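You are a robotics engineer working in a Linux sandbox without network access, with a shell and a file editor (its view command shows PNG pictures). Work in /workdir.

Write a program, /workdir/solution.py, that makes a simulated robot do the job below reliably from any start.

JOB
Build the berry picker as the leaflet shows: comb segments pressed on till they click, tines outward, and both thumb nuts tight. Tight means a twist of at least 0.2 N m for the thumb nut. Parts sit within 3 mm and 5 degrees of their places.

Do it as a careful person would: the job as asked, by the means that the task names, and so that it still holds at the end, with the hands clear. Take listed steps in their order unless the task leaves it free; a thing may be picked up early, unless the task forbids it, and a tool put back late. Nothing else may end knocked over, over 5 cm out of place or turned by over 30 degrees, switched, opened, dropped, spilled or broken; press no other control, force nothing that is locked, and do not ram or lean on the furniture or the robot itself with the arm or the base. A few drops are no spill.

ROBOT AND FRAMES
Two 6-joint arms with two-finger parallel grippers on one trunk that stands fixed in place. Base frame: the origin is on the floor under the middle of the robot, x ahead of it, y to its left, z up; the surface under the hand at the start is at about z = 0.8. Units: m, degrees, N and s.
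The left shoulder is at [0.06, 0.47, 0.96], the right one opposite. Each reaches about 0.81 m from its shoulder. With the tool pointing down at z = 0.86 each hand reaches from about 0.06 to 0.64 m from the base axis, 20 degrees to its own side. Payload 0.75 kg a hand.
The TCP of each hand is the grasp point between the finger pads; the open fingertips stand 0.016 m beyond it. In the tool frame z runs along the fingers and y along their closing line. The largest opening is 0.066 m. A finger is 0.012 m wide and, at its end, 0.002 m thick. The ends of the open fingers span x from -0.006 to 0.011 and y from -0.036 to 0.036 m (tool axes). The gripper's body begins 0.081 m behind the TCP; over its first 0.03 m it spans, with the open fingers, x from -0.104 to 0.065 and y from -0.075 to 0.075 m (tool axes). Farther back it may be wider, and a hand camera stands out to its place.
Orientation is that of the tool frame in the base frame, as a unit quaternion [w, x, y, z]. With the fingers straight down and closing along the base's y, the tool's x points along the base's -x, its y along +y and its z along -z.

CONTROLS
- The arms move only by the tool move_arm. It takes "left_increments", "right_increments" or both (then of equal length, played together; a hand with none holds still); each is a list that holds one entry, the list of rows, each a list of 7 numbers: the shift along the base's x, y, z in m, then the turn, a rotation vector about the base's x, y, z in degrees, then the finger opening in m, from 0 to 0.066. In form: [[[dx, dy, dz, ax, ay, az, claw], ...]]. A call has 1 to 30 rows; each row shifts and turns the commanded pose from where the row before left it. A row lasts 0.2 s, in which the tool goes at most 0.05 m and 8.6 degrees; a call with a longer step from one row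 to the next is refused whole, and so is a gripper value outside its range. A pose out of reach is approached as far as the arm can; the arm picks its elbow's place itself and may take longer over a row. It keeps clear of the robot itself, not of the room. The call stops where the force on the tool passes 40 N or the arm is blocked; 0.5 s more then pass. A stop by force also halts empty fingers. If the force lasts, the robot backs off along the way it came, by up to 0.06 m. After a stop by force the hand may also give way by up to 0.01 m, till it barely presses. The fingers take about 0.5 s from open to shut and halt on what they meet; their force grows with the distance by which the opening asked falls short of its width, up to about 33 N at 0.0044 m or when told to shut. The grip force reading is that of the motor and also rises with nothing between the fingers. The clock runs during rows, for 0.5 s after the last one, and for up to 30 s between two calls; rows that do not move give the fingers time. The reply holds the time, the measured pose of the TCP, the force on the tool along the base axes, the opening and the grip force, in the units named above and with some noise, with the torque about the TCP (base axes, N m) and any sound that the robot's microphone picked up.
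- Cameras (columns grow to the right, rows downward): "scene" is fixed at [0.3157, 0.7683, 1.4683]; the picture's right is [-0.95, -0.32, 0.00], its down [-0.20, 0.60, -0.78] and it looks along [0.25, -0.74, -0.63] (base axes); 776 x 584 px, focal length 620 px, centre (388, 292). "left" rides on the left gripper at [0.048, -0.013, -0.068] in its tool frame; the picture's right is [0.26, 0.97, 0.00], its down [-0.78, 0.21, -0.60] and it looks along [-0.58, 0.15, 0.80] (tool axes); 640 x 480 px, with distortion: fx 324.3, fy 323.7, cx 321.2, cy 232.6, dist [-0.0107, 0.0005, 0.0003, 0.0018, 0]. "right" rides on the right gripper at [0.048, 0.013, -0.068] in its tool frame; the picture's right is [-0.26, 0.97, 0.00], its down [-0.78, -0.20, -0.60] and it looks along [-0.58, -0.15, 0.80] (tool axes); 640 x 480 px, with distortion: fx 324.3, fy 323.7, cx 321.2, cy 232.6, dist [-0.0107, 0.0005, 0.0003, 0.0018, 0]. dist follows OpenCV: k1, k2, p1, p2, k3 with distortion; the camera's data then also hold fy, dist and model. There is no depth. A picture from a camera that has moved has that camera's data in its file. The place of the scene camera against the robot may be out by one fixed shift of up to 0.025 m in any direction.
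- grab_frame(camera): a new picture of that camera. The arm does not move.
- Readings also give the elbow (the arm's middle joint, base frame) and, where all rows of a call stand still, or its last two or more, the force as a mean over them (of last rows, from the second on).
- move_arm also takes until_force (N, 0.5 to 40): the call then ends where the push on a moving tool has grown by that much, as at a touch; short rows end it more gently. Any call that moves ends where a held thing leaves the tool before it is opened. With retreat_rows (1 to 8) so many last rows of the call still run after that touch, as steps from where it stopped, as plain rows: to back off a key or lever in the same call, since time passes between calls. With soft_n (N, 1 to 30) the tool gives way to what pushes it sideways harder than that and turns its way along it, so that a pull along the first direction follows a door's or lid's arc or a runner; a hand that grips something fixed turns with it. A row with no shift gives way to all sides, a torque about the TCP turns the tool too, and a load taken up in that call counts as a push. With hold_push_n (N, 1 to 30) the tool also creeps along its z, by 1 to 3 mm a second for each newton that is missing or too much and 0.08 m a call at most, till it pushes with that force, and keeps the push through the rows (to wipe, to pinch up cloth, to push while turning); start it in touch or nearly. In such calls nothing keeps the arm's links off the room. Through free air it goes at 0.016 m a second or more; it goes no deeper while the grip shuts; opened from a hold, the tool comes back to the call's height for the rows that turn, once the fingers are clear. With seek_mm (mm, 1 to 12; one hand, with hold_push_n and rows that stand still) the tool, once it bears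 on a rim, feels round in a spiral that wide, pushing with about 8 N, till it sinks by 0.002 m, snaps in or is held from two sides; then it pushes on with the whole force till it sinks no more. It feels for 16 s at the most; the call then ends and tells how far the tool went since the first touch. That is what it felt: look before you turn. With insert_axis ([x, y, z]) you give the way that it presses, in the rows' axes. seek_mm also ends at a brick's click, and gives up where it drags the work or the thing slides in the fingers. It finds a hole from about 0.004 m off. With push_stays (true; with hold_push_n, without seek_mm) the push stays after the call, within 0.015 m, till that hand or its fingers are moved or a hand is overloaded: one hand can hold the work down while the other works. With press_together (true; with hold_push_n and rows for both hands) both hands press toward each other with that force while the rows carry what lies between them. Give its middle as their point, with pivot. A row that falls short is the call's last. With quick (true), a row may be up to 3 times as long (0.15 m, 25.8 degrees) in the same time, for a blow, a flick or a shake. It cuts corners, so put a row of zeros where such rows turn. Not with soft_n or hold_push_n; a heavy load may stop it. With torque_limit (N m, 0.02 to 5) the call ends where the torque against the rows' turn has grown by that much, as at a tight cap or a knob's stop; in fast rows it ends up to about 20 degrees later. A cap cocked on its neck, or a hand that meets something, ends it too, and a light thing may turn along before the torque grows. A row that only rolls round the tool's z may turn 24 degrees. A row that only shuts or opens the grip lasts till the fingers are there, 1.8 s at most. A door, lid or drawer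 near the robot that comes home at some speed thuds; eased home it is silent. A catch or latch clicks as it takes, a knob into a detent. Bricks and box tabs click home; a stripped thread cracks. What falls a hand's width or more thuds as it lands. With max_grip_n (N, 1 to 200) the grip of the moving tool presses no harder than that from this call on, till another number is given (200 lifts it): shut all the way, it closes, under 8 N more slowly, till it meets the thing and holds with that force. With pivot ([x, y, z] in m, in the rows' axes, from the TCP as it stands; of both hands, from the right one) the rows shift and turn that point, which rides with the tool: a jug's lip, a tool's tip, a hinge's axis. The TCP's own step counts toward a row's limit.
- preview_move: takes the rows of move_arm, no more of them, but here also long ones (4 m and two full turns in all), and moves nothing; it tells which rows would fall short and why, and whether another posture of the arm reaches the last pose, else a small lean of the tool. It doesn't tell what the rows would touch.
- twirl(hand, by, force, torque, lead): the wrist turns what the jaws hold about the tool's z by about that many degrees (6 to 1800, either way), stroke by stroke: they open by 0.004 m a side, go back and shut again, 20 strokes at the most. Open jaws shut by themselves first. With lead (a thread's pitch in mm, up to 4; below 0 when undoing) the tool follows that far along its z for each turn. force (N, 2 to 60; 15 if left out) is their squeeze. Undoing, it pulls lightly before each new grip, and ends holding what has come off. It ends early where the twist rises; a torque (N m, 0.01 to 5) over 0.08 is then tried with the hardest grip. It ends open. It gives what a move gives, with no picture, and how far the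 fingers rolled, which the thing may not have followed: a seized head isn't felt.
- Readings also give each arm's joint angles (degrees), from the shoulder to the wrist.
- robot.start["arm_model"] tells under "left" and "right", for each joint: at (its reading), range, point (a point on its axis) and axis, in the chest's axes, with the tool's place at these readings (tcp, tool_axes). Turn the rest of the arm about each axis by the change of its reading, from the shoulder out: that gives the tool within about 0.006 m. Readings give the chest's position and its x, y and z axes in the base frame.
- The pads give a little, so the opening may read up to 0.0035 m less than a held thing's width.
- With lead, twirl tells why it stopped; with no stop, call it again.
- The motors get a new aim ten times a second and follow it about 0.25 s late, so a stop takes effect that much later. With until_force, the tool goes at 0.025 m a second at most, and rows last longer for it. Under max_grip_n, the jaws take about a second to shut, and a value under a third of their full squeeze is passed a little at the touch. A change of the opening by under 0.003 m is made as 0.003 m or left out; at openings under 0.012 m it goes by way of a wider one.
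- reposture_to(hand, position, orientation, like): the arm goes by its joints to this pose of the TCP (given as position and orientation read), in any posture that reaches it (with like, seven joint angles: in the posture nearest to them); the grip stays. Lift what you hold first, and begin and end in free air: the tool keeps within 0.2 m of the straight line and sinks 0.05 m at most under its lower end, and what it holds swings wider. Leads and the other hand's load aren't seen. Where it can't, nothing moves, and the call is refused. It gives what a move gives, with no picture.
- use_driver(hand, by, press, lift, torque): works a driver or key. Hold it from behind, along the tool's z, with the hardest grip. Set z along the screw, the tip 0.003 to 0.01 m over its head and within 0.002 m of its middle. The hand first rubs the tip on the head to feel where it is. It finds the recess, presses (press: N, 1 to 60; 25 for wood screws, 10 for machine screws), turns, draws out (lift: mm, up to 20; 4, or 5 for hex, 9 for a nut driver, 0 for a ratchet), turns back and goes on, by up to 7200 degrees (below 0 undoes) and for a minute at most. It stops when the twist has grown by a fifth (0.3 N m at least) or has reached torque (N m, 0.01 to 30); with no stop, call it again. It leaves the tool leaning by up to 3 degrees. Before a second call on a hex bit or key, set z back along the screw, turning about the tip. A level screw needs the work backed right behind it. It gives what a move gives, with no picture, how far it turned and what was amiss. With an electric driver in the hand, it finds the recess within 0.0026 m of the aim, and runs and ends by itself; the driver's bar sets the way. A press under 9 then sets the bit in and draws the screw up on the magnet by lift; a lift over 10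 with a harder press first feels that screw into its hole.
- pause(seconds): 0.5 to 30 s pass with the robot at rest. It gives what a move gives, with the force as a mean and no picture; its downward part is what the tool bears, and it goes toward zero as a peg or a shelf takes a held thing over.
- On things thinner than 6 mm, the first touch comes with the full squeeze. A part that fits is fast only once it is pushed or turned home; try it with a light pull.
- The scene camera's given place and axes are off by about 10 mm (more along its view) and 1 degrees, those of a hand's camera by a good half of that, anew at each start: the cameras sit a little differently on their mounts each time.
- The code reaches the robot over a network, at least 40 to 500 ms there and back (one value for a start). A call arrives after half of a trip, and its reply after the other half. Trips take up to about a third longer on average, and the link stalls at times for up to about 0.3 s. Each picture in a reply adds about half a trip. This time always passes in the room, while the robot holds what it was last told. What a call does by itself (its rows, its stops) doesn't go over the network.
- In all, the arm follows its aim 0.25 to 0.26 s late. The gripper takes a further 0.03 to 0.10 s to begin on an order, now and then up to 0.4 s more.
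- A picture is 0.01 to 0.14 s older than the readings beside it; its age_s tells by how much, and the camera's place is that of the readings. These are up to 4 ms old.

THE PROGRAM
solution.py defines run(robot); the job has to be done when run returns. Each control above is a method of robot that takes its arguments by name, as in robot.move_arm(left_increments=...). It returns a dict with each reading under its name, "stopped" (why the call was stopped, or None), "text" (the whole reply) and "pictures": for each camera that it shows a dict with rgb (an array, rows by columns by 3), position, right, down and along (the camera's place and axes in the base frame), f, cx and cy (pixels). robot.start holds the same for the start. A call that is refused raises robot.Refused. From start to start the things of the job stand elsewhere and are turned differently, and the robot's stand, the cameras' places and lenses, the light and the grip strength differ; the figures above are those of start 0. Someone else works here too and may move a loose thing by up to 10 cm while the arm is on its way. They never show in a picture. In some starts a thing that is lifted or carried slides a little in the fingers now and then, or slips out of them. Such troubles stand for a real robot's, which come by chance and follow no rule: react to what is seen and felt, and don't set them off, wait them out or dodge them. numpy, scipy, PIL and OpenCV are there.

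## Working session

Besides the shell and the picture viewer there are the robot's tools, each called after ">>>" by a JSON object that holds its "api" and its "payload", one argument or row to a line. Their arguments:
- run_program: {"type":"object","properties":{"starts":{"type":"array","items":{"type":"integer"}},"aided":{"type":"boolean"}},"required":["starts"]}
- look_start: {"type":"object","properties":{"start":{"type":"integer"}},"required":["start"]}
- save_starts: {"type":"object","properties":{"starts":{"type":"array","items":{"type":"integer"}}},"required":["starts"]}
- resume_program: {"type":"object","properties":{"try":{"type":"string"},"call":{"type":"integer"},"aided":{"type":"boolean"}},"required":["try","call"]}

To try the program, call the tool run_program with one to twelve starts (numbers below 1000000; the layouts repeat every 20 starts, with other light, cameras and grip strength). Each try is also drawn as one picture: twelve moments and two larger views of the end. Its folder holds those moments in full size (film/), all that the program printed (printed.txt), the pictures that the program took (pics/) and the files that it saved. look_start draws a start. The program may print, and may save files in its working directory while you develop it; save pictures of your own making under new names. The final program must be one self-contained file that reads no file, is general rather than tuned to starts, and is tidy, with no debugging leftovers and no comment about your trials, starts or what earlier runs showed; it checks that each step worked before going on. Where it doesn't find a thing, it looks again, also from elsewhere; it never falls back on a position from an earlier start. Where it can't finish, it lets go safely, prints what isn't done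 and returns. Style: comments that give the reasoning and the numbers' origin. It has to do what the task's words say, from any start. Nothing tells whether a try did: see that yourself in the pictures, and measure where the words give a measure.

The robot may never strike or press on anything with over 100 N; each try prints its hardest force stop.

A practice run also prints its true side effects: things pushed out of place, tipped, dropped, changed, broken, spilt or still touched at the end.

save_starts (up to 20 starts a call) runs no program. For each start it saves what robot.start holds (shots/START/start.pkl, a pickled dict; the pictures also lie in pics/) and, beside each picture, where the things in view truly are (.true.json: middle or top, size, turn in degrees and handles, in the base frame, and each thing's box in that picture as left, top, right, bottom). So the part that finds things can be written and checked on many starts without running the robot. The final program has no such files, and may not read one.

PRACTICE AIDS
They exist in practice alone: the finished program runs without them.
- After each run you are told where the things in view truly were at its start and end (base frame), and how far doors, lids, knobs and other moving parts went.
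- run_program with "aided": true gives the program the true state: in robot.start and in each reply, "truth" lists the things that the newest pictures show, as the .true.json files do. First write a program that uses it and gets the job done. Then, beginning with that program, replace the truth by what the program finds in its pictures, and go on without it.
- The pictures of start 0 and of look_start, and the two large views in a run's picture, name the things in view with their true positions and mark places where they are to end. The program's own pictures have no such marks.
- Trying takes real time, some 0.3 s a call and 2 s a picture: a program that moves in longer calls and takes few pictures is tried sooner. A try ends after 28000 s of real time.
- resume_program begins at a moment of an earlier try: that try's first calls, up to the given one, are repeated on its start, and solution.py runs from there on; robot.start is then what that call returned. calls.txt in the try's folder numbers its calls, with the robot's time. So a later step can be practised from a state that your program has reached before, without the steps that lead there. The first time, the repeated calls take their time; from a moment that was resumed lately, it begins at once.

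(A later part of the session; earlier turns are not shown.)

View /workdir/runs/049_start3013/pics/420_left.png

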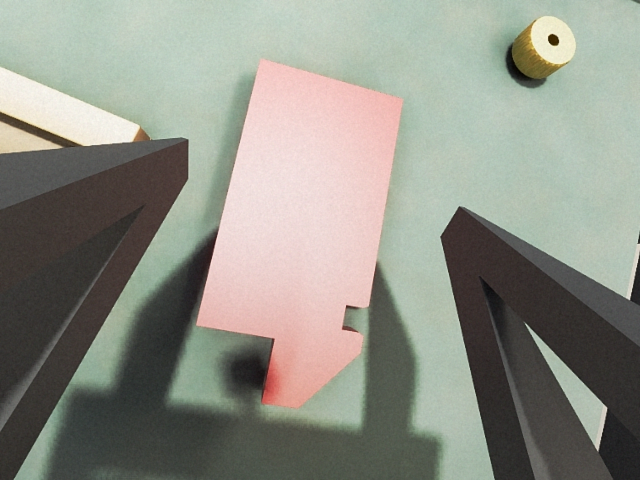

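```bash
cd /workdir; cat src/g_bench.py
```

```text
# ---------------------------------------------------------------------------
# What is where: keeping track of the parts in the hands' pictures.
# ---------------------------------------------------------------------------
# Shares of edge points met. A part in its place gives 0.45 to 0.8, in deep shade down to 0.3;
# a wrong place gives 0.2, seldom more.
GOOD_FIT, FAIR_FIT = 0.45, 0.28
SEARCH_FIT = 0.37       # the best of many wrong places scores higher than a single one
BOARD_MATCH = 0.53      # the board's outline matches its stencil by over 0.65, other long edges by under 0.45
# Where each hand looks straight down, on its own side of the floor: together they see all of the board twice.
SURVEY = np.array([(0.1, 0.18, 0), (-0.1, 0.12, 0), (-0.08, 0.32, 0), (0.08, 0.3, 0)])
EVERYWHERE = (0, 0), (0.3, 0.52)    # middle and half size of the board, with a margin


class Bench:
    def __init__(self, robot):
        self.robot = robot
        self.arms = [Arm(robot, 'left'), Arm(robot, 'right')]
        self.floor, self.board = Part('floor', np.eye(4)), None
        self.parts = [self.floor]
        self.floor_seen = self.floor.T
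        self.chance = np.random.default_rng(0)
        for arm in self.arms:   # till the floor is found, the work frame is where both hands reach well
            arm.base = pose((-0.45, 0, -0.81))

    def besides(self, *parts):
        return [p for p in self.parts if p not in parts and all(p is not arm.load for arm in self.arms)]

    def built(self):
        return [p for p in self.parts if p.seat is not None]

    def loose(self, *kinds):
        return [p for p in self.besides() if p.kind in (kinds or SEATS) and p.seat is None]

    def free_seats(self, kind):
        return [pose(np.array(seat) * MM) for seat in SEATS[kind][sum(p.kind == kind for p in self.built()):]]

    def lacking(self, kind):
        return len(SEATS[kind]) - sum(p.kind == kind for p in self.parts)

    def assembly(self):
        """The floor with all that is built on it, as one shape."""
        shape = Shape()
        shape.add(self.floor.shape, np.eye(4))
        for part in self.built():
            shape.add(part.shape, part.seat)
        return shape.done()

    def move_floor(self, T):
        self.floor.T = flat(*T[:2, 3], 0, yaw_of(T))
        for part in self.built():
            part.T = self.floor.T @ part.seat

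    def in_the_way(self, arm, picture, shape, T, leave_out):
        """The things that may hide some of a shape at T (camera's axes), as fit wants them."""
        back = inv(arm.tool_at(picture.q) @ arm.lens())
        things = [(p.shape, back @ p.T) for p in self.besides(*leave_out) if p.kind not in ('board', 'surroundings')]
        if arm.load and arm.load not in leave_out:
            things.append((arm.load.shape, inv(arm.lens()) @ arm.hold))
        middle = apply(T, shape.middle)

        def may_hide(other, U):
            at = apply(U, other.middle)
            share = np.clip(at @ middle / (middle @ middle), 0, 1)
            return np.linalg.norm(at - share * middle) < other.span + share * shape.span
        return [thing for thing in things if may_hide(*thing)]

    def sight(self, arm, picture, shape, T, doubt, leave_out):
        """Fits a shape that is expected at T. Adds to the fit its pose in the work frame: as this
        arm sees it from here (seen), and with the camera's share of the difference taken off (true)."""
        guess, both = arm.expect(picture.q, T), doubt + arm.doubt_of(picture.q, T)
        found = fit(picture, shape, guess, both, self.in_the_way(arm, picture, shape, guess, leave_out))
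        step = between(guess, found.T)
        found.seen, found.true = nudge(T, step), nudge(T, doubt @ np.linalg.solve(both, step))
        if tilt_of(T) > 45 * DEG:
            way = way_to_ground(shape, found.true, picture.camera[:3, 3])
            found.seen, found.true = shifted(found.seen, way), shifted(found.true, way)
        return found

    def sight_floor(self, arm, picture):
        """Follows the floor, which lies loose, with what is built on it. Returns its pose as this
        arm sees it from here; if it is all but hidden, as it was last seen."""
        shape, built, fits = self.assembly(), self.built(), []
        for shift in (1.5, 6):
            doubt = spread((shift, shift, 0.01), (0.01, 0.01, shift / 2))
            fits.append(self.sight(arm, picture, shape, self.floor.T, doubt, [self.floor, *built]))
            note('floor', fits[-1], between(self.floor.T, fits[-1].seen))
            if fits[-1].score > GOOD_FIT:
                break
        found = fits[-1] if fits[-1].score > fits[0].score + 0.08 else fits[0]
        # A wide search that comes back to the same place vouches for a poor score.
        agreed = np.linalg.norm(fits[0].T[:3, 3] - fits[-1].T[:3, 3]) < 1 * MM
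        if found.score > FAIR_FIT - 0.05 * agreed and found.firm >= 40:
            self.floor_seen = found.seen
            self.move_floor(found.true)
        elif found.firm >= 100:
            raise Missing(self.floor)
        return self.floor_seen

    def sight_loose(self, arm, picture, part, doubt):
        """Follows a part that lies about, give or take doubt in mm and degrees.
        Returns its pose as this arm sees it."""
        found = self.sight(arm, picture, part.shape, part.T, lying_doubt(part.T, doubt, doubt), [part])
        note(part.kind, found, between(part.T, found.seen))
        if found.score < FAIR_FIT:
            raise Missing(part)
        part.T = found.true
        return found.seen

    def sight_load(self, arm, picture):
        """Checks how the part sits between the fingers; tells whether it has been seen there.

        One camera tells little along its line of sight, so the hold found at the picking stands
        until the part has plainly slid down the pads or turned on them."""
        pads = pose(TIP - Z * 6 * MM)
        roll = 3.0 if arm.load.kind in ('gate', 'lid') else 0.3      # these two are held by round bars
        # The small parts are too light to turn on the pads by themselves.
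        handicap = 0.03 if arm.load.kind in ('comb', 'nut') and not arm.pressed else 0.001

        def fit_at(hold, shift, turn):
            A = adjoint(inv(hold) @ pads)
            doubt = A @ spread((shift, 0.15, shift), (roll, turn, 0.3)) @ A.T
            return fit(picture, arm.load.shape, inv(arm.lens()) @ hold, doubt, tries=2)

        kept, down = fit_at(arm.taken, 0.3, 0.4), -arm.tool[2, :3] * (1, 0, 1)
        others = [fit_at(shifted(arm.taken, down * way * MM), 1.2, 0.5) for way in range(-6, 22, 3)]
        others += [fit_at(pads @ pose(turn=rot(Y * angle * DEG)) @ inv(pads) @ arm.taken, 1.0, 2.5)
                   for angle in range(-45, 46, 5) if angle and handicap * abs(angle) < 0.4]
        for other in others:
            other.score *= min(other.count / max(kept.count, 1), 1)
            other.score -= handicap * abs(rotvec(arm.lens() @ other.T @ inv(arm.taken))[1]) / DEG
        slid = max(others, key=lambda other: other.score)
        note('held ' + arm.load.kind, kept, between(inv(arm.lens()) @ arm.taken, kept.T))
        if slid.score > max(kept.score + 0.1, 0.4) and slid.firm > 20:
            note('     SLID', slid, between(inv(arm.lens()) @ arm.taken, slid.T))
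            arm.hold = arm.taken = arm.lens() @ slid.T
        elif kept.score > FAIR_FIT:
            arm.hold = arm.lens() @ kept.T
        return max(kept.score, slid.score) > FAIR_FIT

    def go(self, arm, q):
        """Takes an arm to joint angles q round all that is known to stand about."""
        for other in self.arms:
            if other is not arm and np.abs(other.q - other.park).max() > 5 * DEG:
                self.travel(other, other.park)
        self.travel(arm, q)

    def travel(self, arm, q):
        arm.bias = np.zeros(6)
        way = plan_way(arm, q, self.besides())
        if way is None:
            raise Trouble('no free way for the %s arm' % arm.name)
        if not arm.follow(way, rest=2):
            raise Trouble('the %s arm was stopped on its way' % arm.name)

    def look(self, arm, target, offset, up=0.35):
        """A picture of a point from an offset to it, or from as near there as the arm reaches."""
        inward = unit((apply(arm.footing(), arm.shoulder) - target) * (1, 1, 0))
        for shift in (*np.arange(0, 0.21, 0.02), -0.05, -0.1):
            q = viewpoint(arm, target, target + offset + inward * shift, self.besides(), up)
            if q is not None:
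                self.go(arm, q)
                return arm.photo()
        return None

    def look_aslant(self, arm, distance, heading, elevation, target=Z * 0.02):
        """heading counts in degrees from the arm's shoulder toward the robot's middle."""
        inward = unit((apply(arm.footing(), arm.shoulder) - target) * (1, 1, 0))
        level = rot(Z * -arm.sign * heading * DEG) @ inward
        return self.look(arm, target, distance * (level * np.cos(elevation * DEG) + Z * np.sin(elevation * DEG)))

    def learn_fingers(self, arm, picture):
        """The fingers in a picture tell where the camera sits on the hand."""
        picture.free[:] = True
        guess, doubt = arm.expect(None, np.eye(4)), arm.doubt_of(None, np.eye(4))
        found = fit(picture, make_blades(picture.gap), guess, doubt)
        found = fit(picture, make_blades(picture.gap), found.T, doubt / 10 + ARM_NOISE)
        note('blades', found, between(guess, found.T))
        if found.score > 0.4:
            arm.learn(None, np.eye(4), found)
        arm.mask_fingers(picture)
        picture.camera = arm.tool_at(picture.q) @ arm.lens()

    def learn_floor(self, arm, picture):
        guess, doubt = arm.expect(picture.q, self.floor.T), arm.doubt_of(picture.q, self.floor.T)
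        found = fit(picture, self.floor.shape, guess, doubt)
        note('learn floor', found, between(arm.expect(picture.q, self.floor.T), found.T))
        if found.score < GOOD_FIT or found.count < 150:
            return False
        arm.learn(picture.q, self.floor.T, found)
        return True

    def find_floor(self, arm, picture):
        """Searches a picture for the floor, and ties the arm's work frame to it."""
        self.learn_fingers(arm, picture)
        fits = []
        for _, T in Overhead([picture], (0, 0), (0.35, 0.5)).search(self.floor.shape, 0, 4):
            for quarter in range(4):     # its outline is all but square; the pegs tell its front
                guess = inv(picture.camera) @ T @ flat(0, 0, 0, quarter * np.pi / 2)
                sight = unit(inv(guess)[:3, 3])
                doubt = spread(3, 3)
                doubt[:3, :3] += np.outer(sight, sight) * (15 * MM) ** 2
                found = fit(picture, self.floor.shape, guess, doubt)
                fits.append(fit(picture, self.floor.shape, found.T, doubt / 4))
        found = max(fits, key=lambda f: f.score * min(f.count, 300))
        say('   floor search', np.array([f.score for f in fits]), found.count)
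        if found.score < GOOD_FIT or found.count < 150:
            return False
        T = picture.camera @ found.T
        arm.base = inv(flat(*T[:3, 3], yaw_of(T))) @ arm.base
        arm.learn(picture.q, np.eye(4), found)
        return True

    def calibrate(self, arm):
        """Learns an arm's errors from views of the floor all round. Returns the pictures."""
        unlearnt = arm.base, arm.errors, arm.doubt
        for heading, aside in ((20, 0), (-30, 0), (50, 0), (0, 0.2), (0, -0.2), (10, 0)):
            (arm.base, arm.errors, arm.doubt), arm.sightings = unlearnt, []
            pictures, agreed = [self.look_aslant(arm, 0.32, heading, 58, Y * aside)], 0
            if not pictures[0] or not self.find_floor(arm, pictures[0]):
                continue
            for i, view in enumerate(((-10, 38), (-60, 42), (40, 38), (85, 45))):
                arm.grip = OPEN if i % 2 else 0.04
                picture = self.look_aslant(arm, 0.25, *view)
                if picture:
                    self.learn_fingers(arm, picture)
                    agreed += self.learn_floor(arm, picture)
                    pictures.append(picture)
                if i == 1 and not agreed:
                    break
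            if agreed >= 2:
                return pictures
        raise Trouble('the floor of the picker is nowhere to be seen')

    def arm_for(self, target):
        """The nearer of the empty hands, opened so that it sees as much as it can."""
        arm = min((arm for arm in self.arms if not arm.load),
                  key=lambda arm: np.linalg.norm(apply(arm.footing(), arm.shoulder) - target))
        arm.grip = OPEN
        return arm

    def look_down(self, target, arm=None):
        """A picture from above. No two are taken from quite the same place, so that a second
        look has other shadows and glare."""
        offset = Z * 0.34 + self.chance.uniform(-0.02, 0.02, 3)
        return self.look(arm or self.arm_for(target), target * (1, 1, 0), offset, up=0.1)

    def confirm(self, pictures, shape, T, leave_out=(), doubt=3.0):
        """Fits a guess in the three pictures that show it best. Returns its score and its pose."""
        def worth(picture):
            guess = inv(picture.camera) @ T
            others = self.in_the_way(picture.arm, picture, shape, guess, leave_out)
            count = len(visible_edges(picture, shape, guess, others)[0])
            return count * picture.camera[2, 3] / (guess[:3, 3] ** 2).sum()
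        worths = np.array([worth(picture) for picture in pictures])
        views = [pictures[i] for i in np.argsort(-worths)[:3] if worths[i] > 0.4 * worths.max()]
        scores = []
        for picture, shift in [(p, doubt) for p in views[:1]] + [(p, 0.7) for p in views[::-1]]:
            turn = shift * MM / max(shape.span, 0.06) / DEG
            found = self.sight(picture.arm, picture, shape, T, lying_doubt(T, shift, turn), leave_out)
            scores.append(found.score)
            T = found.true if found.score > FAIR_FIT else T
        return np.mean(scores[1:] or [0]), T

    def claim_edges(self, picture):
        """Marks the known parts' edges, so that a search does not take them for another part's."""
        for part in [self.floor, *self.built(), *self.loose()]:
            T = inv(picture.camera) @ part.T
            others = self.in_the_way(picture.arm, picture, part.shape, T, [part])
            for pixel, normal in zip(*visible_edges(picture, part.shape, T, others)[2:4]):
                ends = np.rint(pixel + np.outer((-3, 3), normal[::-1] * (1, -1))).astype(int).tolist()
                cv2.line(picture.claimed, *ends, 1, 3)

    def is_free(self, shape, T):
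        return not any(overlap(shape, T, p.shape, p.T) for p in self.besides() if p.kind not in ('board', 'rack'))

    def guesses(self, overhead, kind, rest, height):
        """Where a thing may lie in a given way at about a given height, the likeliest first."""
        for likely, T in overhead.search(rest.shape, height, 40, 1 if rest.quarters else SYMMETRY[kind]):
            T[2, 3] = 0
            if kind in SLOTS and not rest.quarters and overhead.may_be_slot(T @ SLOTS[kind]):
                poses = [shifted(T, -Z * SLOTS[kind][2, 3])]
            else:
                poses = [T, resting(rest.shape, T, [self.board]), resting(rest.shape, T, self.besides())]
            for i, U in enumerate(poses):
                is_new = not any(np.allclose(U, other, atol=1 * MM) for other in poses[:i])
                if is_new and abs(U[2, 3] - height) < 10 * MM and self.is_free(rest.shape, U):
                    yield likely, U

    def finds_of(self, overhead, kind, fallen):
        """Places where a kind of thing seems to be, as (merit, kind, pose). It stands in a rack, on
        the board or on the table; if it may have fallen, it lies any way up, also on other things."""
        heights = [4] if kind in SLOTS else [0, -12]
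        if fallen:
            heights = [0, -12, 12] + [80] * (kind == 'nut')
        finds = []
        for rest, height in itertools.product(rests_of(kind)[:None if fallen else 1], heights):
            guesses = self.guesses(overhead, kind, rest, height * MM)
            for likely, guess in itertools.islice(guesses, self.lacking(kind) + 4):
                score, T = self.confirm(overhead.pictures, SHAPES[kind], guess @ rest.T)
                if FAIR_FIT < score < GOOD_FIT:
                    again = self.confirm(overhead.pictures, SHAPES[kind], T, doubt=6.0)
                    score, T = again if again[0] > score + 0.05 else (score, T)
                if score > SEARCH_FIT and overhead.has_its_colour(kind, T):
                    oddness = 0.04 * bool(rest.quarters) + 0.08 * (guess[2, 3] > 7 * MM)
                    finds.append((score + likely / 2 - oddness, kind, T))
                    say('         cand', kind, '%.2f %.2f' % (score, likely), (T[:3, 3] / MM).round(), round(tilt_of(T) / DEG))
        return finds

    def find_board(self, overhead):
        """Only the stencil tells the board: a fit scores as well where the table's edges stand in
        for some of its own."""
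        match, T = overhead.search(SHAPES['board'], 0, 1, SYMMETRY['board'])[0]
        if match > BOARD_MATCH:
            T = self.confirm(overhead.pictures, SHAPES['board'], T)[1]
            say('found board', '%.2f' % match, (T[:3, 3] / MM).round(), round(yaw_of(T) / DEG))
            self.board = Part('board', flat(*T[:2, 3], 0, wrap(2 * yaw_of(T)) / 2))
            self.parts += [self.board, Part('surroundings', self.board.T)]
        return self.board

    def discover(self, pictures, middle, half, fallen=True, hints=()):
        """Searches pictures for the parts that are not accounted for; hints are (kind, pose) of
        places to try as well. A side and a back look much alike, so all kinds compete for each place.
        The board comes first, as no hand may go near a part till it is known what stands about."""
        overhead = Overhead(pictures, middle, half)
        if not (self.board or self.find_board(overhead)):
            return
        for picture in pictures:
            self.claim_edges(picture)
        finds = [(*find, False) for kind in filter(self.lacking, SEATS)
                 for find in self.finds_of(overhead, kind, fallen)]
        for kind, guess in hints:
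            score, T = self.confirm(pictures, SHAPES[kind], guess, doubt=1.0)
            finds += [(score + 0.25, kind, T, True)] * bool(score > SEARCH_FIT and overhead.has_its_colour(kind, T))
        for _, kind, T, hinted in sorted(finds, key=lambda find: -find[0]):
            if self.lacking(kind) and (hinted or self.is_free(SHAPES[kind], T)):
                say('found', kind, '%.2f' % _, (T[:3, 3] / MM).round(), round(yaw_of(T) / DEG), round(tilt_of(T) / DEG))
                self.take_in(Part(kind, T))
            else: say('      no', kind, '%.2f' % _, (T[:3, 3] / MM).round(), round(yaw_of(T) / DEG), round(tilt_of(T) / DEG))

    def take_in(self, part):
        """A thin part that stands a little above the board tells where its rack is."""
        self.parts.append(part)
        if part.kind in SLOTS and 3 * MM < part.T[2, 3] < 7.5 * MM and tilt_of(part.T) < 10 * DEG:
            rack = Part('rack', part.T @ SLOTS[part.kind])
            self.parts = [p for p in self.parts
                          if p.kind != 'rack' or np.linalg.norm(p.T[:3, 3] - rack.T[:3, 3]) > 0.03] + [rack]

    def get_ready(self):
        """Finds the floor, learns both arms' errors by it, and has a first look for the parts."""
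        pictures = []
        for arm in self.arms:
            arm.anchor(arm.park)
        for arm in self.arms:
            arm.base = self.arms[0].footing()
            pictures += self.calibrate(arm)
            arm.grip = OPEN
            for target in SURVEY * (1, -arm.sign, 1):
                picture = self.look_down(target, arm)
                if picture:
                    self.learn_floor(arm, picture)
                    pictures.append(picture)
        for picture in pictures:
            picture.camera = picture.arm.tool_at(picture.q) @ picture.arm.lens()
        self.discover(pictures, *EVERYWHERE, fallen=False)

    def take_stock(self):
        """Looks again for what the first look has not shown."""
        for _ in range(2):
            if any(map(self.lacking, SEATS)):
                self.survey()
        if not self.board:
            raise Trouble('the board is nowhere to be seen')

    def search(self, pictures, middle, half, hints=()):
        """Like discover, but each find has to stand up to two looks from nearby and aslant,
        which also tell best which way up it lies."""
        known, examined = list(self.parts), []
        for rounds_left in (2, 1, 0):
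            self.parts = list(known)
            self.discover(pictures, middle, half, hints=hints)
            places = [apply(p.T, p.shape.middle) for p in self.loose() if p not in known]
            places = [at for at in places if all(np.linalg.norm(at - other) > 0.04 for other in examined)]
            if not (places and rounds_left):
                return
            examined += places
            pictures = pictures + [picture for at in places for picture in self.look_closely(at)]

    def look_closely(self, at):
        return list(filter(None, [self.look_aslant(self.arm_for(at), 0.19, heading, 52, at) for heading in (-50, 50)]))

    def look_over(self, targets):
        pictures = list(filter(None, map(self.look_down, targets)))
        if not pictures:
            raise Trouble('no hand can look there')
        return pictures

    def look_around(self, T):
        return self.look_over([T[:3, 3] + rot(Z * angle * DEG) @ X * 0.05 for angle in (60, 180, 300)])

    def survey(self):
        """Looks all over the board, checks the loose parts' places, and searches for what lacks."""
        pictures = self.look_over([target * (1, side, 1) + self.chance.uniform(-0.04, 0.04, 3)
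                                   for side in (1, -1) for target in SURVEY])
        for part in self.loose():
            score, part.T = self.confirm(pictures, part.shape, part.T, [part])
            if score < FAIR_FIT:
                self.parts.remove(part)
        self.search(pictures, *EVERYWHERE)

    def find_floor_again(self):
        pictures, shape = self.look_around(self.floor.T), self.assembly()
        guesses = [T for _, T in Overhead(pictures, self.floor.T[:2, 3], (0.26, 0.26)).search(shape, 0, 6)]
        finds = [self.confirm(pictures, shape, T, [self.floor, *self.built()]) for T in [self.floor.T, *guesses]]
        score, T = max(finds, key=lambda find: find[0])
        say('floor again', score, between(self.floor.T, T) / SC)
        if score < FAIR_FIT:
            raise Missing(self.floor)
        self.move_floor(T)
        self.floor.lost, self.floor_seen = False, self.floor.T

    def find_again(self, part):
        """Searches for a part round the place where it was, and then everywhere. It may also be
        there still, or have dropped into its seat."""
        self.parts.remove(part)
        hints = [(part.kind, T) for T in [part.T] + [self.floor.T @ seat for seat in self.free_seats(part.kind)[:1]]]
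        self.search(self.look_around(part.T), part.T[:2, 3], (0.22, 0.22), hints)
        if self.lacking(part.kind):
            self.survey()
```

```bash
cd /workdir; cat src/i_job.py src/z_run.py
```

```text
# ---------------------------------------------------------------------------
# The job: the leaflet's steps, each tried till it has worked.
# ---------------------------------------------------------------------------
# Where the floor suits both arms best (base frame), and from how far off that makes no odds.
HANDY, NEAR_ENOUGH = np.array([0.385, -0.035, 0.8]), 0.055
ATTEMPTS = 9
STOPOVER_COST = 2.5


class Builder(Handler):
    rack_drawn = False

    def handy_place(self):
        """Where the floor is to be slid, if it lies at the edge of the arms' reach."""
        way = apply(self.arms[0].footing(), HANDY) * (1, 1, 0)
        return pose(unit(way) * np.clip(np.linalg.norm(way) - NEAR_ENOUGH, 0, 0.1))

    def spaces(self):
        """The room that the picker takes up: where it is, and on the way that it has yet to slide."""
        way = glide(self.floor.T, self.handy_place(), 40 * MM, np.pi) if self.free_seats('bar') else []
        return [Part('space', T) for T in (self.floor.T, *way)]

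    def intruders(self):
        return [p for p in self.loose() if room(p.shape, p.T, self.spaces()) < 4 * MM]

    def blockers(self, kind, seat):
        way = [self.floor.T @ seat, *way_in(kind, self.floor.T @ seat)]
        return [p for p in self.loose() if min(room(SHAPES[kind], T, [p]) for T in way) < 4 * MM]

    def station(self, part):
        return Station(part.kind, part.T, self.besides(part))

    def shift(self, part, carry):
        self.pick(part, carry)
        self.put_down(carry.arm, carry.end)

    def tidy(self, kind, seat):
        """Rights what has fallen over, and moves away what lies where the picker needs room.
        Parts of the kind that comes next may stay there, unless they block each other's way."""
        for _ in range(12):
            blocking = self.blockers(kind, seat)
            may_stay = [p for p in self.loose(kind) if p not in blocking or [p] == blocking]
            plans = itertools.chain(
                ((p, plan_righting(self.arms, self.station(p), self.board.T, self.spaces(), self.misses % 3 == 2))
                 for p in self.loose() if rest_of(p).quarters),
                ((p, plan_stopover(self.arms, self.station(p), None, self.board.T, self.spaces())[1])
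                 for p in blocking + self.intruders() if p not in may_stay))
            plan = next((plan for plan in plans if plan[1]), None)
            if plan is None:
                return
            say('TIDY')
            self.shift(*plan)

    def plan_step(self, kind, seat):
        """The handiest part for a seat, its next carry, and whether that ends at the seat."""
        parts = [p for p in self.loose(kind) if kind == 'gate' or not rest_of(p).quarters]
        best, plan = np.inf, None
        for group in (self.blockers(kind, seat), self.intruders(), parts):
            for part in [p for p in parts if p in group]:
                start, rest = self.station(part), rest_of(part)
                turn = LAID_FLAT if rest.quarters else np.eye(4)
                end = Station(kind, self.floor.T @ seat @ turn, start.parts, way_in(kind, self.floor.T @ seat, turn))
                carry = plan_carry(self.arms, start, end, best)
                if carry:
                    best, plan = carry.cost, (part, carry, True)
                if best > STOPOVER_COST and not (kind == 'gate' and carry):     # the gate stands on a narrow edge
                    cost, carry = plan_stopover(self.arms, start, end, self.board.T, self.spaces(),
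                                                best - STOPOVER_COST, rest)
                    if carry:
                        best, plan = cost + STOPOVER_COST, (part, carry, False)
            if plan:
                break
        return plan

    def draw_rack_nearer(self):
        """The back may stand out of reach; then its rack is drawn in by the gate, which stands in
        front of it. Just once and by 35 mm, as nothing may end 5 cm out of place."""
        gates = [p for p in self.loose('gate') if room(p.shape, p.T, [q for q in self.parts if q.kind == 'rack']) < 0]
        carry = gates and not self.rack_drawn and plan_carry(self.arms, self.station(gates[0]), self.station(gates[0]))
        if not carry:
            return False
        arm = carry.arm
        self.take_hold(gates[0], carry)
        self.rack_drawn, arm.load, at = True, None, gates[0].T[:3, 3]
        moved = self.drag(arm, unit((apply(arm.footing(), arm.shoulder) - at) * (1, 1, 0)) * 35 * MM)
        for part in self.parts:
            if part.kind in ('rack', 'back', 'gate') and np.linalg.norm(part.T[:3, 3] - at) < 0.08:
                part.T = moved @ part.T
        self.let_go(arm)
        return True

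    def seat_load(self, arm, seat):
        """Builds the held part in. While the hand has the floor by it, that is slid nearer."""
        self.build_in(arm, seat)
        way = self.handy_place()[:3, 3] - self.floor.T[:3, 3]
        slide = self.free_seats('bar') and np.linalg.norm(way) > 20 * MM and not self.intruders()
        part, arm.load = arm.load, None
        part.fast = part.kind == 'comb' and arm.clicked
        part.seat = shifted(seat, Z * NUT_TRAVEL * (part.kind == 'nut'))
        part.T = self.floor.T @ part.seat
        if slide:
            self.move_floor(self.drag(arm, way) @ self.floor.T)
        self.let_go(arm)
        self.inspect(arm, part)

    def fill_seat(self, kind, seat):
        """Builds in the handiest part of a kind, by way of a free spot if need be."""
        for _ in range(5):
            for arm in self.arms:
                if arm.load:
                    return self.seat_load(arm, seat)
            if not self.loose(kind):
                self.survey()
            self.tidy(kind, seat)
            plan = self.plan_step(kind, seat)
            if plan is None:
                # A push would only topple a thin part that stands.
                lying = [p for p in self.loose(kind) if kind not in SLOTS or tilt_of(p.T) > 15 * DEG]
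                if lying:
                    self.push_out(lying[0])
                elif not (kind == 'back' and self.loose(kind) and self.draw_rack_nearer()):
                    raise Trouble('no %s can be brought to its place' % kind)
                continue
            part, carry, direct = plan
            if not direct:
                self.shift(part, carry)
                continue
            carry.seat = inv(self.floor.T) @ carry.end
            if kind == 'lid':
                # The plate will hide the picker from the hand's camera, so the empty hand looks first.
                carry.arm.grip = OPEN
                self.go(carry.arm, carry.arm.joints_for(way_in(kind, carry.end, carry.grasp.T)[0]))
                self.sight_floor(carry.arm, carry.arm.photo())
            self.pick(part, carry)
        raise Trouble('the %s gets no nearer to its place' % kind)

    def withdraw(self):
        """Takes the hands straight up from the work."""
        for arm in self.arms:
            if not arm.load and arm.grip < 0.01:
                self.squeeze(arm, arm.gap + 12 * MM)
            self.lift(arm, min(0.04, 0.15 - arm.tool[2, 3]))

    def empty_hands(self):
        for arm in self.arms:
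            if arm.load:
                self.set_aside(arm)

    def recover(self, attempt):
        """Clears up after a mishap and finds what is lost; every third time it takes stock anew.
        If merely the floor has moved, the held part stays in the hand."""
        self.withdraw()
        keep = attempt == 1 and self.floor.lost
        if self.floor.lost:
            self.find_floor_again()
        if not keep:
            self.empty_hands()
        for part in [p for p in self.parts if p.lost]:
            self.find_again(part)
        if attempt % 3 == 0:
            self.parts = [p for p in self.parts if p not in self.loose()]
            self.survey()

    def persist(self, done, step, *arguments):
        """Tries a step till it is done, each time in other postures if there are any."""
        for arm in self.arms:
            arm.shunned = []
        for attempt in range(ATTEMPTS):
            try:
                if attempt:
                    self.recover(attempt)
                if not done():
                    step(*arguments)
                return
            except Trouble as trouble:
                print('Trying again:', trouble)
                for arm in self.arms:
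                    arm.shunned.append(arm.q)
                on_trouble(self)
        raise Trouble('a step has gone wrong %d times' % ATTEMPTS)

    def build(self):
        self.persist(lambda: not any(map(self.lacking, SEATS)), self.take_stock)
        fasten = dict(comb=self.press_on_top, nut=self.tighten)
        for kind in SEATS:
            for seat in self.free_seats(kind):
                count = len(self.built())
                self.persist(lambda: len(self.built()) > count, self.fill_seat, kind, seat)
                print('In its place:', NAMES[kind])
                report(self); checkpoint(self, kind)
                for part in self.built():
                    if part.kind in fasten and not part.fast:
                        self.persist(lambda: part.fast, fasten[part.kind], part)
                        report(self); checkpoint(self, 'fast')
        gate = next(p for p in self.built() if p.kind == 'gate')
        self.persist(lambda: gate.fast, self.settle_gate, gate)

    def undone(self):
        doubts = dict(comb='has not clicked', nut='is not tight', gate='may hang off the middle')
        counts = {kind: len(self.free_seats(kind)) for kind in SEATS}
        return (['%d x %s not built in' % (count, NAMES[kind]) for kind, count in counts.items() if count]
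                + ['a %s %s' % (NAMES[p.kind], doubts[p.kind])
                   for p in self.built() if p.kind in doubts and not p.fast])

    def lower_and_release(self, arm):
        """The last resort: down till something bears the held part, so that it does not fall."""
        for _ in range(30):
            height = arm.tool[2, 3]
            arm.line(shifted(arm.tool, -Z * 12 * MM), shift=4 * MM, rest=2)
            if height - arm.tool[2, 3] < 3 * MM:
                break
        arm.load.T, arm.load = arm.tool @ arm.hold, None
        self.let_go(arm)

    def hands_clear(self):
        """Puts down what is still held, and takes both hands away from the work."""
        for attempt in range(4):
            try:
                self.withdraw()
                for arm in self.arms:
                    if arm.load:
                        (self.set_aside if attempt < 2 else self.lower_and_release)(arm)
                for arm in self.arms:
                    self.travel(arm, arm.park)
                return
            except Trouble as trouble:
                print('While clearing the hands:', trouble)


def run(robot):
    builder = Builder(robot)
    try:
        builder.get_ready()
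        builder.build()
    except Exception as error:      # whatever it is, the hands have to let go safely
        print('Giving up:', error)
    builder.hands_clear()
    undone = builder.undone()
    print('Not done: ' + '; '.join(undone) if undone else 'The berry picker is built.')
```

```bash
cd /workdir; cat src/c_pic.py; sed -n 1,60p w/dev.py
```

```text
# ---------------------------------------------------------------------------
# Pictures, and fitting a model's edges to them.
# ---------------------------------------------------------------------------
class Picture:
    def __init__(self, data):
        self.rgb = np.asarray(data['rgb'])
        self.smooth = cv2.GaussianBlur(self.rgb.astype(np.float32), (0, 0), 0.6)
        self.f = np.array([data['f'], data.get('fy', data['f'])])
        self.centre = np.array([data['cx'], data['cy']])
        self.dist = np.array(data.get('dist', np.zeros(5)), float)
        u, _, vt = np.linalg.svd(np.c_[data['right'], data['down'], data['along']])
        self.told = pose(data['position'], u @ vt)
        self.free = np.ones(self.rgb.shape[:2], bool)           # not covered by the fingers
        self.claimed = np.zeros(self.rgb.shape[:2], np.uint8)   # on an edge of something known

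    def project(self, points):
        """Pixels of points that are given in the camera's axes."""
        xy = points[..., :2] / np.maximum(points[..., 2:], 5 * MM)
        x, y = np.moveaxis(np.clip(xy, -2, 2), -1, 0)
        k1, k2, p1, p2, k3 = self.dist
        r2 = x * x + y * y
        k = 1 + r2 * (k1 + r2 * (k2 + r2 * k3))
        return np.stack([x * k + 2 * p1 * x * y + p2 * (r2 + 2 * x * x),
                         y * k + 2 * p2 * x * y + p1 * (r2 + 2 * y * y)], -1) * self.f + self.centre

    def shows(self, pixels, border=3):
        height, width = self.free.shape
        u, v = np.moveaxis(np.round(pixels).astype(int), -1, 0)
        inside = (u >= border) & (u < width - border) & (v >= border) & (v < height - border)
        return inside & self.free[v.clip(0, height - 1), u.clip(0, width - 1)]

    def sample(self, pixels, image=None):
        pixels = pixels.astype(np.float32)
        return cv2.remap(self.smooth if image is None else image, pixels[..., 0], pixels[..., 1],
                         cv2.INTER_CUBIC, borderMode=cv2.BORDER_REPLICATE)


def hues(rgb):
    """log(R/G) and log(G/B), which a shadow leaves alone; the 12 calms the noise in the dark."""
    logs = np.log(np.maximum(rgb, 0) + 12)
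    return logs[..., 0] - logs[..., 1], logs[..., 1] - logs[..., 2], logs.mean(-1)


def soft(value, low, high):
    return np.clip((value - low) / (high - low), 0, 1)


def likeness(stuff, inner, outer):
    """How well (0.1 to 1) the colours on the two sides of an outline suit the part's stuff."""
    (u1, v1, l1), (u0, v0, l0) = hues(inner), hues(outer)
    glare = soft(l1 - l0, 0.1, 0.3) * soft(inner.min(-1), 140, 190)
    dark = soft(inner.max(-1), 200, 150) * (0.5 + 0.5 * soft(l0 - l1, -0.1, 0.1))
    grey = soft(v0 - u0 - v1 + u1, 0.06, 0.16) * soft(np.abs(u1) + np.abs(v1), 0.22, 0.14) * soft(l1, 5.55, 5.4)
    suits = np.choose(stuff, [
        soft(u1 - u0 + 0.3 * (v1 - v0), -0.02, 0.1) * soft(u1, 0.6, 0.4),    # wood
        soft(u1 - u0, 0.03, 0.25) * soft(u1, 0.15, 0.35),                    # red
        np.maximum(soft(v1 - v0, 0.03, 0.2) * soft(v1, 0.15, 0.35), glare),  # yellow, brass
        np.maximum(dark, grey),                                              # black, grey in the sun
        np.ones_like(u1),                                                    # metal mirrors anything
        soft(l0 - l1, 0.0, 0.2),                                             # hole
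        soft(u0 - u1, 0.0, 0.08),                                            # green board
        np.ones_like(u1)])                                                   # tine
    return 0.1 + 0.9 * suits


def visible_edges(picture, shape, T, others=()):
    """The model's edge points that the picture can show, for the model at T in the camera's axes.
    others are (shape, pose in the camera's axes) of things that may stand in the way."""
    eye = inv(T)[:3, 3]
    points, out, rim, seen = shape.outline(eye)
    in_camera = apply(T, points)
    pixels = picture.project(in_camera)
    keep = np.flatnonzero(seen & picture.shows(pixels) & (in_camera[:, 2] > 15 * MM))
    keep = keep[~shape.hides(points[keep], eye)]
    for other, U in others:
        back = inv(U)
        keep = keep[~other.hides(apply(back, in_camera[keep]), back[:3, 3], slack=-0.5 * MM)]
    along = picture.project(apply(T, points[keep] + shape.tangents[keep] * 0.2 * MM)) - pixels[keep]
    normal = unit(along)[:, ::-1] * (1, -1)
    outward = picture.project(apply(T, points[keep] + out[keep] * 0.2 * MM)) - pixels[keep]
    normal *= np.where((normal * outward).sum(1) < 0, -1, 1)[:, None]
    return keep, points[keep], pixels[keep], normal, rim[keep]


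def edge_profiles(picture, pixels, normal, stuff, rim, reach):
    """Along each point's normal, at whole pixels from -reach to reach: how much there is an
    edge (0 to 1, only at the steepest places), and where exactly it lies."""
    steps = np.arange(-reach - 3, reach + 4)
    line = pixels[:, None] + normal[:, None] * steps[:, None]
    aside = normal[:, None, ::-1] * (1.2, -1.2)
    before, here, after = (picture.sample(line + k * aside) for k in (-1, 0, 1))
    colour = (before + here + after) / 3
    slope = np.linalg.norm(colour[:, 2:] - colour[:, :-2], axis=2) / 2
    left, middle, right = slope[:, 1:-3], slope[:, 2:-2], slope[:, 3:-1]
    peak = (middle > left) & (middle >= right) & picture.shows(line[:, 3:-3], 2)
    where = steps[3:-3] + np.clip(0.5 * (left - right) / np.minimum(left - 2 * middle + right, -1e-6), -0.5, 0.5)
    # An edge that crosses the model's edge at an angle is not that edge.
    skew = np.linalg.norm(after - before, axis=2)[:, 3:-3] / 2.4
    contrast = middle / (2.0 + 0.03 * colour[:, 3:-3].mean(2))
    worth = peak * contrast ** 2 / (1 + contrast ** 2) * soft(skew / (middle + 1), 0.7, 0.3)
    worth *= 1 - 0.7 * picture.sample(line[:, 3:-3], picture.claimed)
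    suits = likeness(stuff[:, None], colour[:, 1:-5], colour[:, 5:-1])
    return worth * np.where(rim[:, None], suits, 0.7), where


def pixel_slopes(picture, T, points, normal):
    """How far each edge point moves along its normal for a small step of T."""
    p = apply(T, points)
    n = normal * picture.f
    g = np.c_[n, -(n * p[:, :2]).sum(1) / p[:, 2]] / p[:, 2:] @ T[:3, :3]
    return np.c_[g, np.cross(points, g)]


class Fit:
    """A model's pose in the camera's axes (T), what the picture alone tells about it (info,
    with pull, the gradient at T), and the share of the edge points in view that were met (score).
    count is the number of these points, and firm that of those which are not on tines."""

    def __init__(self, T, stuff, score=0.0, info=np.zeros((6, 6)), pull=np.zeros(6)):
        self.T, self.score, self.info, self.pull = T, score, info, pull
        self.count, self.firm = len(stuff), np.sum(stuff != TINE)


# Edges are found to about 0.4 px, but neighbours err alike; so each counts as 1.2 px.
EDGE_NOISE = 1.2


def refine(picture, shape, T, guess, covariance, others=(), widths=(3.0, 1.8, 1.1, 0.8)):
    """Draws the model from T onto the nearest edges, ever more narrowly."""
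    prior = np.linalg.inv(covariance)
    for width in widths:
        keep, points, pixels, normal, rim = visible_edges(picture, shape, T, others)
        if len(keep) < 8:
            return Fit(guess, shape.stuff[keep])
        worth, where = edge_profiles(picture, pixels, normal, shape.stuff[keep], rim, int(2.5 * width) + 1)
        J = pixel_slopes(picture, T, points, normal)
        gone, step = between(guess, T), np.zeros(6)
        for _ in range(5):
            miss = where - (J @ step)[:, None]
            share = worth * np.exp(-0.5 * (miss / width) ** 2)
            met = share.max(1)
            share *= TRUST[shape.stuff[keep], None] / (share.sum(1, keepdims=True) + 0.15)
            info = (J.T * share.sum(1)) @ J / EDGE_NOISE ** 2
            pull = J.T @ (share * miss).sum(1) / EDGE_NOISE ** 2
            change = np.linalg.solve(info + prior, pull - prior @ (gone + step))
            step += change
        T = nudge(T, step)
    score = np.average(met, weights=np.sqrt(TRUST[shape.stuff[keep]]))
    return Fit(T, shape.stuff[keep], score, info, pull - info @ change)


def fit(picture, shape, guess, covariance, others=(), tries=3):
    """The best pose near a guess. Many poses that the guess allows are scored against the edge
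    profiles, the best ones are bred on, and the winners are refined."""
    keep, points, pixels, normal, rim = visible_edges(picture, shape, guess, others)
    if len(keep) < 8:
        return Fit(guess, shape.stuff[keep])
    rng = np.random.default_rng(len(keep))
    some = rng.permutation(len(keep))[:260]
    root = np.linalg.cholesky(covariance)
    J = pixel_slopes(picture, guess, points[some], normal[some]) @ root
    reach = int(np.clip(2.8 * np.percentile(np.linalg.norm(J, axis=1), 85), 5, 70))
    worth, _ = edge_profiles(picture, pixels[some], normal[some], shape.stuff[keep[some]], rim[some], reach)
    # In these axes the guess is a unit ball, and gain tells the pixels moved for a unit step.
    _, gain, axes = np.linalg.svd(J / np.sqrt(len(some)), full_matrices=False)
    J, root = J @ axes.T, root @ axes.T
    offsets = np.arange(-reach, reach + 1)
    rows = np.arange(len(some))
    crowd = rng.normal(size=(2500, 6)) * np.where(gain > 2, 1.2, 0.3)
    for width in (4.0, 3.0, 2.2, 1.6, 1.2):
        bell = np.exp(-0.5 * (np.arange(-10, 11) / width) ** 2)
        padded = np.pad(worth, ((0, 0), (10, 10)))
        near = np.max([padded[:, i:i + len(offsets)] * b for i, b in enumerate(bell) if b > 0.05], axis=0)
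        near[:, [0, -1]] = 0
        cells = np.clip(np.rint(crowd @ J.T).astype(int) + reach, 0, 2 * reach)
        scores = near[rows, cells].mean(1) - 0.004 * (crowd ** 2).sum(1)
        best = distinct(crowd[np.argsort(-scores)[:300]], gain, 1.5 * width, 10)
        jitter = rng.normal(size=(len(best), 90, 6)) * np.minimum(0.5 * width / gain, 0.5)
        jitter[:, 0] = 0
        crowd = (best[:, None] + jitter).reshape(-1, 6)
    fits = [refine(picture, shape, nudge(guess, root @ c), guess, covariance, others)
            for c in distinct(best, gain, 3.0, tries)]
    for f in fits:      # a pose must not gain by hiding the edges that don't suit it
        f.score *= min(f.count / len(keep), 1)
    return max(fits, key=lambda f: f.score - 0.004 * surprise(between(guess, f.T), covariance))


def distinct(crowd, gain, pixels, most):
    """The first few of the crowd that lie that many pixels from each other."""
    kept = []
    while len(crowd) and len(kept) < most:
        kept.append(crowd[0])
        crowd = crowd[np.linalg.norm((crowd - crowd[0]) * gain, axis=1) > pixels]
    return np.array(kept)


def surprise(step, covariance):
    return step @ np.linalg.solve(covariance, step)


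# ---------------- development helpers (not in the final program) ----------------
import pickle, os, time
np.set_printoptions(precision=2, suppress=True, linewidth=200)
SC = np.r_[[MM] * 3, [DEG] * 3]
class Tap:
    """logs all calls"""
    def __init__(s, robot):
        s.r = robot; s.start = robot.start; s.Refused = robot.Refused; s.calls = []; s.truth = {}; s.tag = ''
        s.note(robot.start)
    def note(s, r):
        if r.get('truth'): s.truth_now = r['truth']
    def __getattr__(s, name):
        f = getattr(s.r, name)
        def g(**kw):
            if name == 'move_arm' and s.__dict__.get('drop') and s.drop[0] + '_increments' in kw:
                for row in kw[s.drop[0] + '_increments'][0]:
                    s.drop[1] -= 1
                    if -3 <= s.drop[1] < 0: row[6] = s.drop[2]
                if s.drop[1] < 0:
                    print('DROPPED ON PURPOSE'); s.drop = None
                    rows = list(kw.values())[0][0]; rows += [[0, 0, 0, 0, 0, 0, 0.0]] * min(4, 30 - len(rows))
            r = f(**kw); s.note(r)
            s.calls.append(dict(name=name, kw=kw, tag=s.tag, r={k: ({c: {a: b for a, b in p.items() if a != 'rgb'} for c, p in v.items()} if k == 'pictures' else v) for k, v in r.items()}))
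            return r
        return g
def true_pose(t):
    n = t['name']; T = flat(*t['centre'], (t.get('yaw', 0) + 90) * DEG)
    off = {'picker floor': (0, 0, -47), 'comb segment': (38.5, 0, -9), 'clamp bar': (0, 0, -14), 'picker side': (0, 0, -31), 'picker back': (0, 0, -31),
           'berry gate': (0, 0, -26), 'handle plate': (0, 0, -26), 'thumb nut': (0, 0, -8)}.get(n, (0, 0, -9))
    return T @ pose(np.array(off) * MM)
def truths(tr, name): return [true_pose(t) for t in tr if t['name'] == name]
def brief(r):
    return ' | '.join(l for l in r['text'].split('\n') if not any(k in l for k in ('_position', '_orientation', '_moment', 'joint angles', '_elbow', 'chest ', 'joints allow', '_gripper_force', '_finger_gap', '_wrist_force', '_mean force')))
KIND={'comb segment':'comb','clamp bar':'bar','picker side':'side','picker back':'back','berry gate':'gate','handle plate':'lid','thumb nut':'nut','picker floor':'floor'}
def say(*a): print(*a)
def note(name, f, step): print('   fit %s %.2f n%d/%d' % (name, f.score, f.firm, f.count), (step / SC).round(1))
PICS = []
_photo = Arm.photo
def _p(s):
    p = _photo(s); b = BENCH[0]
    d = dict(p.__dict__); d.update(rgb=cv2.imencode('.png', p.rgb.astype(np.uint8), [cv2.IMWRITE_PNG_COMPRESSION, 1])[1], smooth=None, claimed=None, free=np.packbits(p.free), camera=None, errors=s.errors, base=s.base, arm=s.name, tool=s.tool_at(p.q), lens=s.lens(), call=len(s.robot.calls) + CALL0[0],
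        hold=(s.load.kind, s.hold) if s.load else None, parts=[(x.kind, x.T, x.seat) for x in b.parts if x is not s.load], truth=getattr(s.robot, 'truth_now', None))
    with open('pics%02d.pkl' % (len(PICS) // 45), 'ab') as f: pickle.dump(d, f)
    PICS.append(1); print('  [pic %d call %d]' % (len(PICS) - 1, d['call']))
    return p
Arm.photo = _p
BENCH = [None]; CALL0 = [0]
def checkpoint(b, tag=''):
    n = len(b.robot.calls) + CALL0[0]
    st = dict(n=n, arms=[{k: v for k, v in a.__dict__.items() if k not in ('robot', 'load', 'carry')} for a in b.arms], load=[b.parts.index(a.load) if a.load else None for a in b.arms],
              parts=[{k: v for k, v in p.__dict__.items() if k != 'shape'} for p in b.parts], extra={k: v for k, v in b.__dict__.items() if k not in ('robot', 'arms', 'parts', 'floor', 'board')})
    pickle.dump(st, open('ck_%d.pkl' % n, 'wb')); print('CHECKPOINT', n, tag, time.strftime('%H:%M:%S'), 'cpu %.0f' % time.process_time(), 't', b.arms[0].reply['time_s'], b.arms[1].reply['time_s'])
def restore(cls, robot, path):
    st = pickle.load(open('/workdir/runs/' + path, 'rb')); b = cls.__new__(cls); b.robot = robot; b.parts = []; b.arms = []; CALL0[0] = st['n']
    for d in [d for d in st['parts'] if d['kind'] in SHAPES]:
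        p = Part(d['kind'], d['T']); p.__dict__.update(d); b.parts.append(p)
    for d, l in zip(st['arms'], st['load']):
        a = Arm.__new__(Arm); a.shunned = []; a.carry = None; a.__dict__.update(d); a.robot = robot; a.load = None if l is None else b.parts[l]; b.arms.append(a)
    b.floor = b.parts[0]; b.board = [p for p in b.parts if p.kind == 'board'][0]; b.__dict__.update(st['extra']); BENCH[0] = b
```

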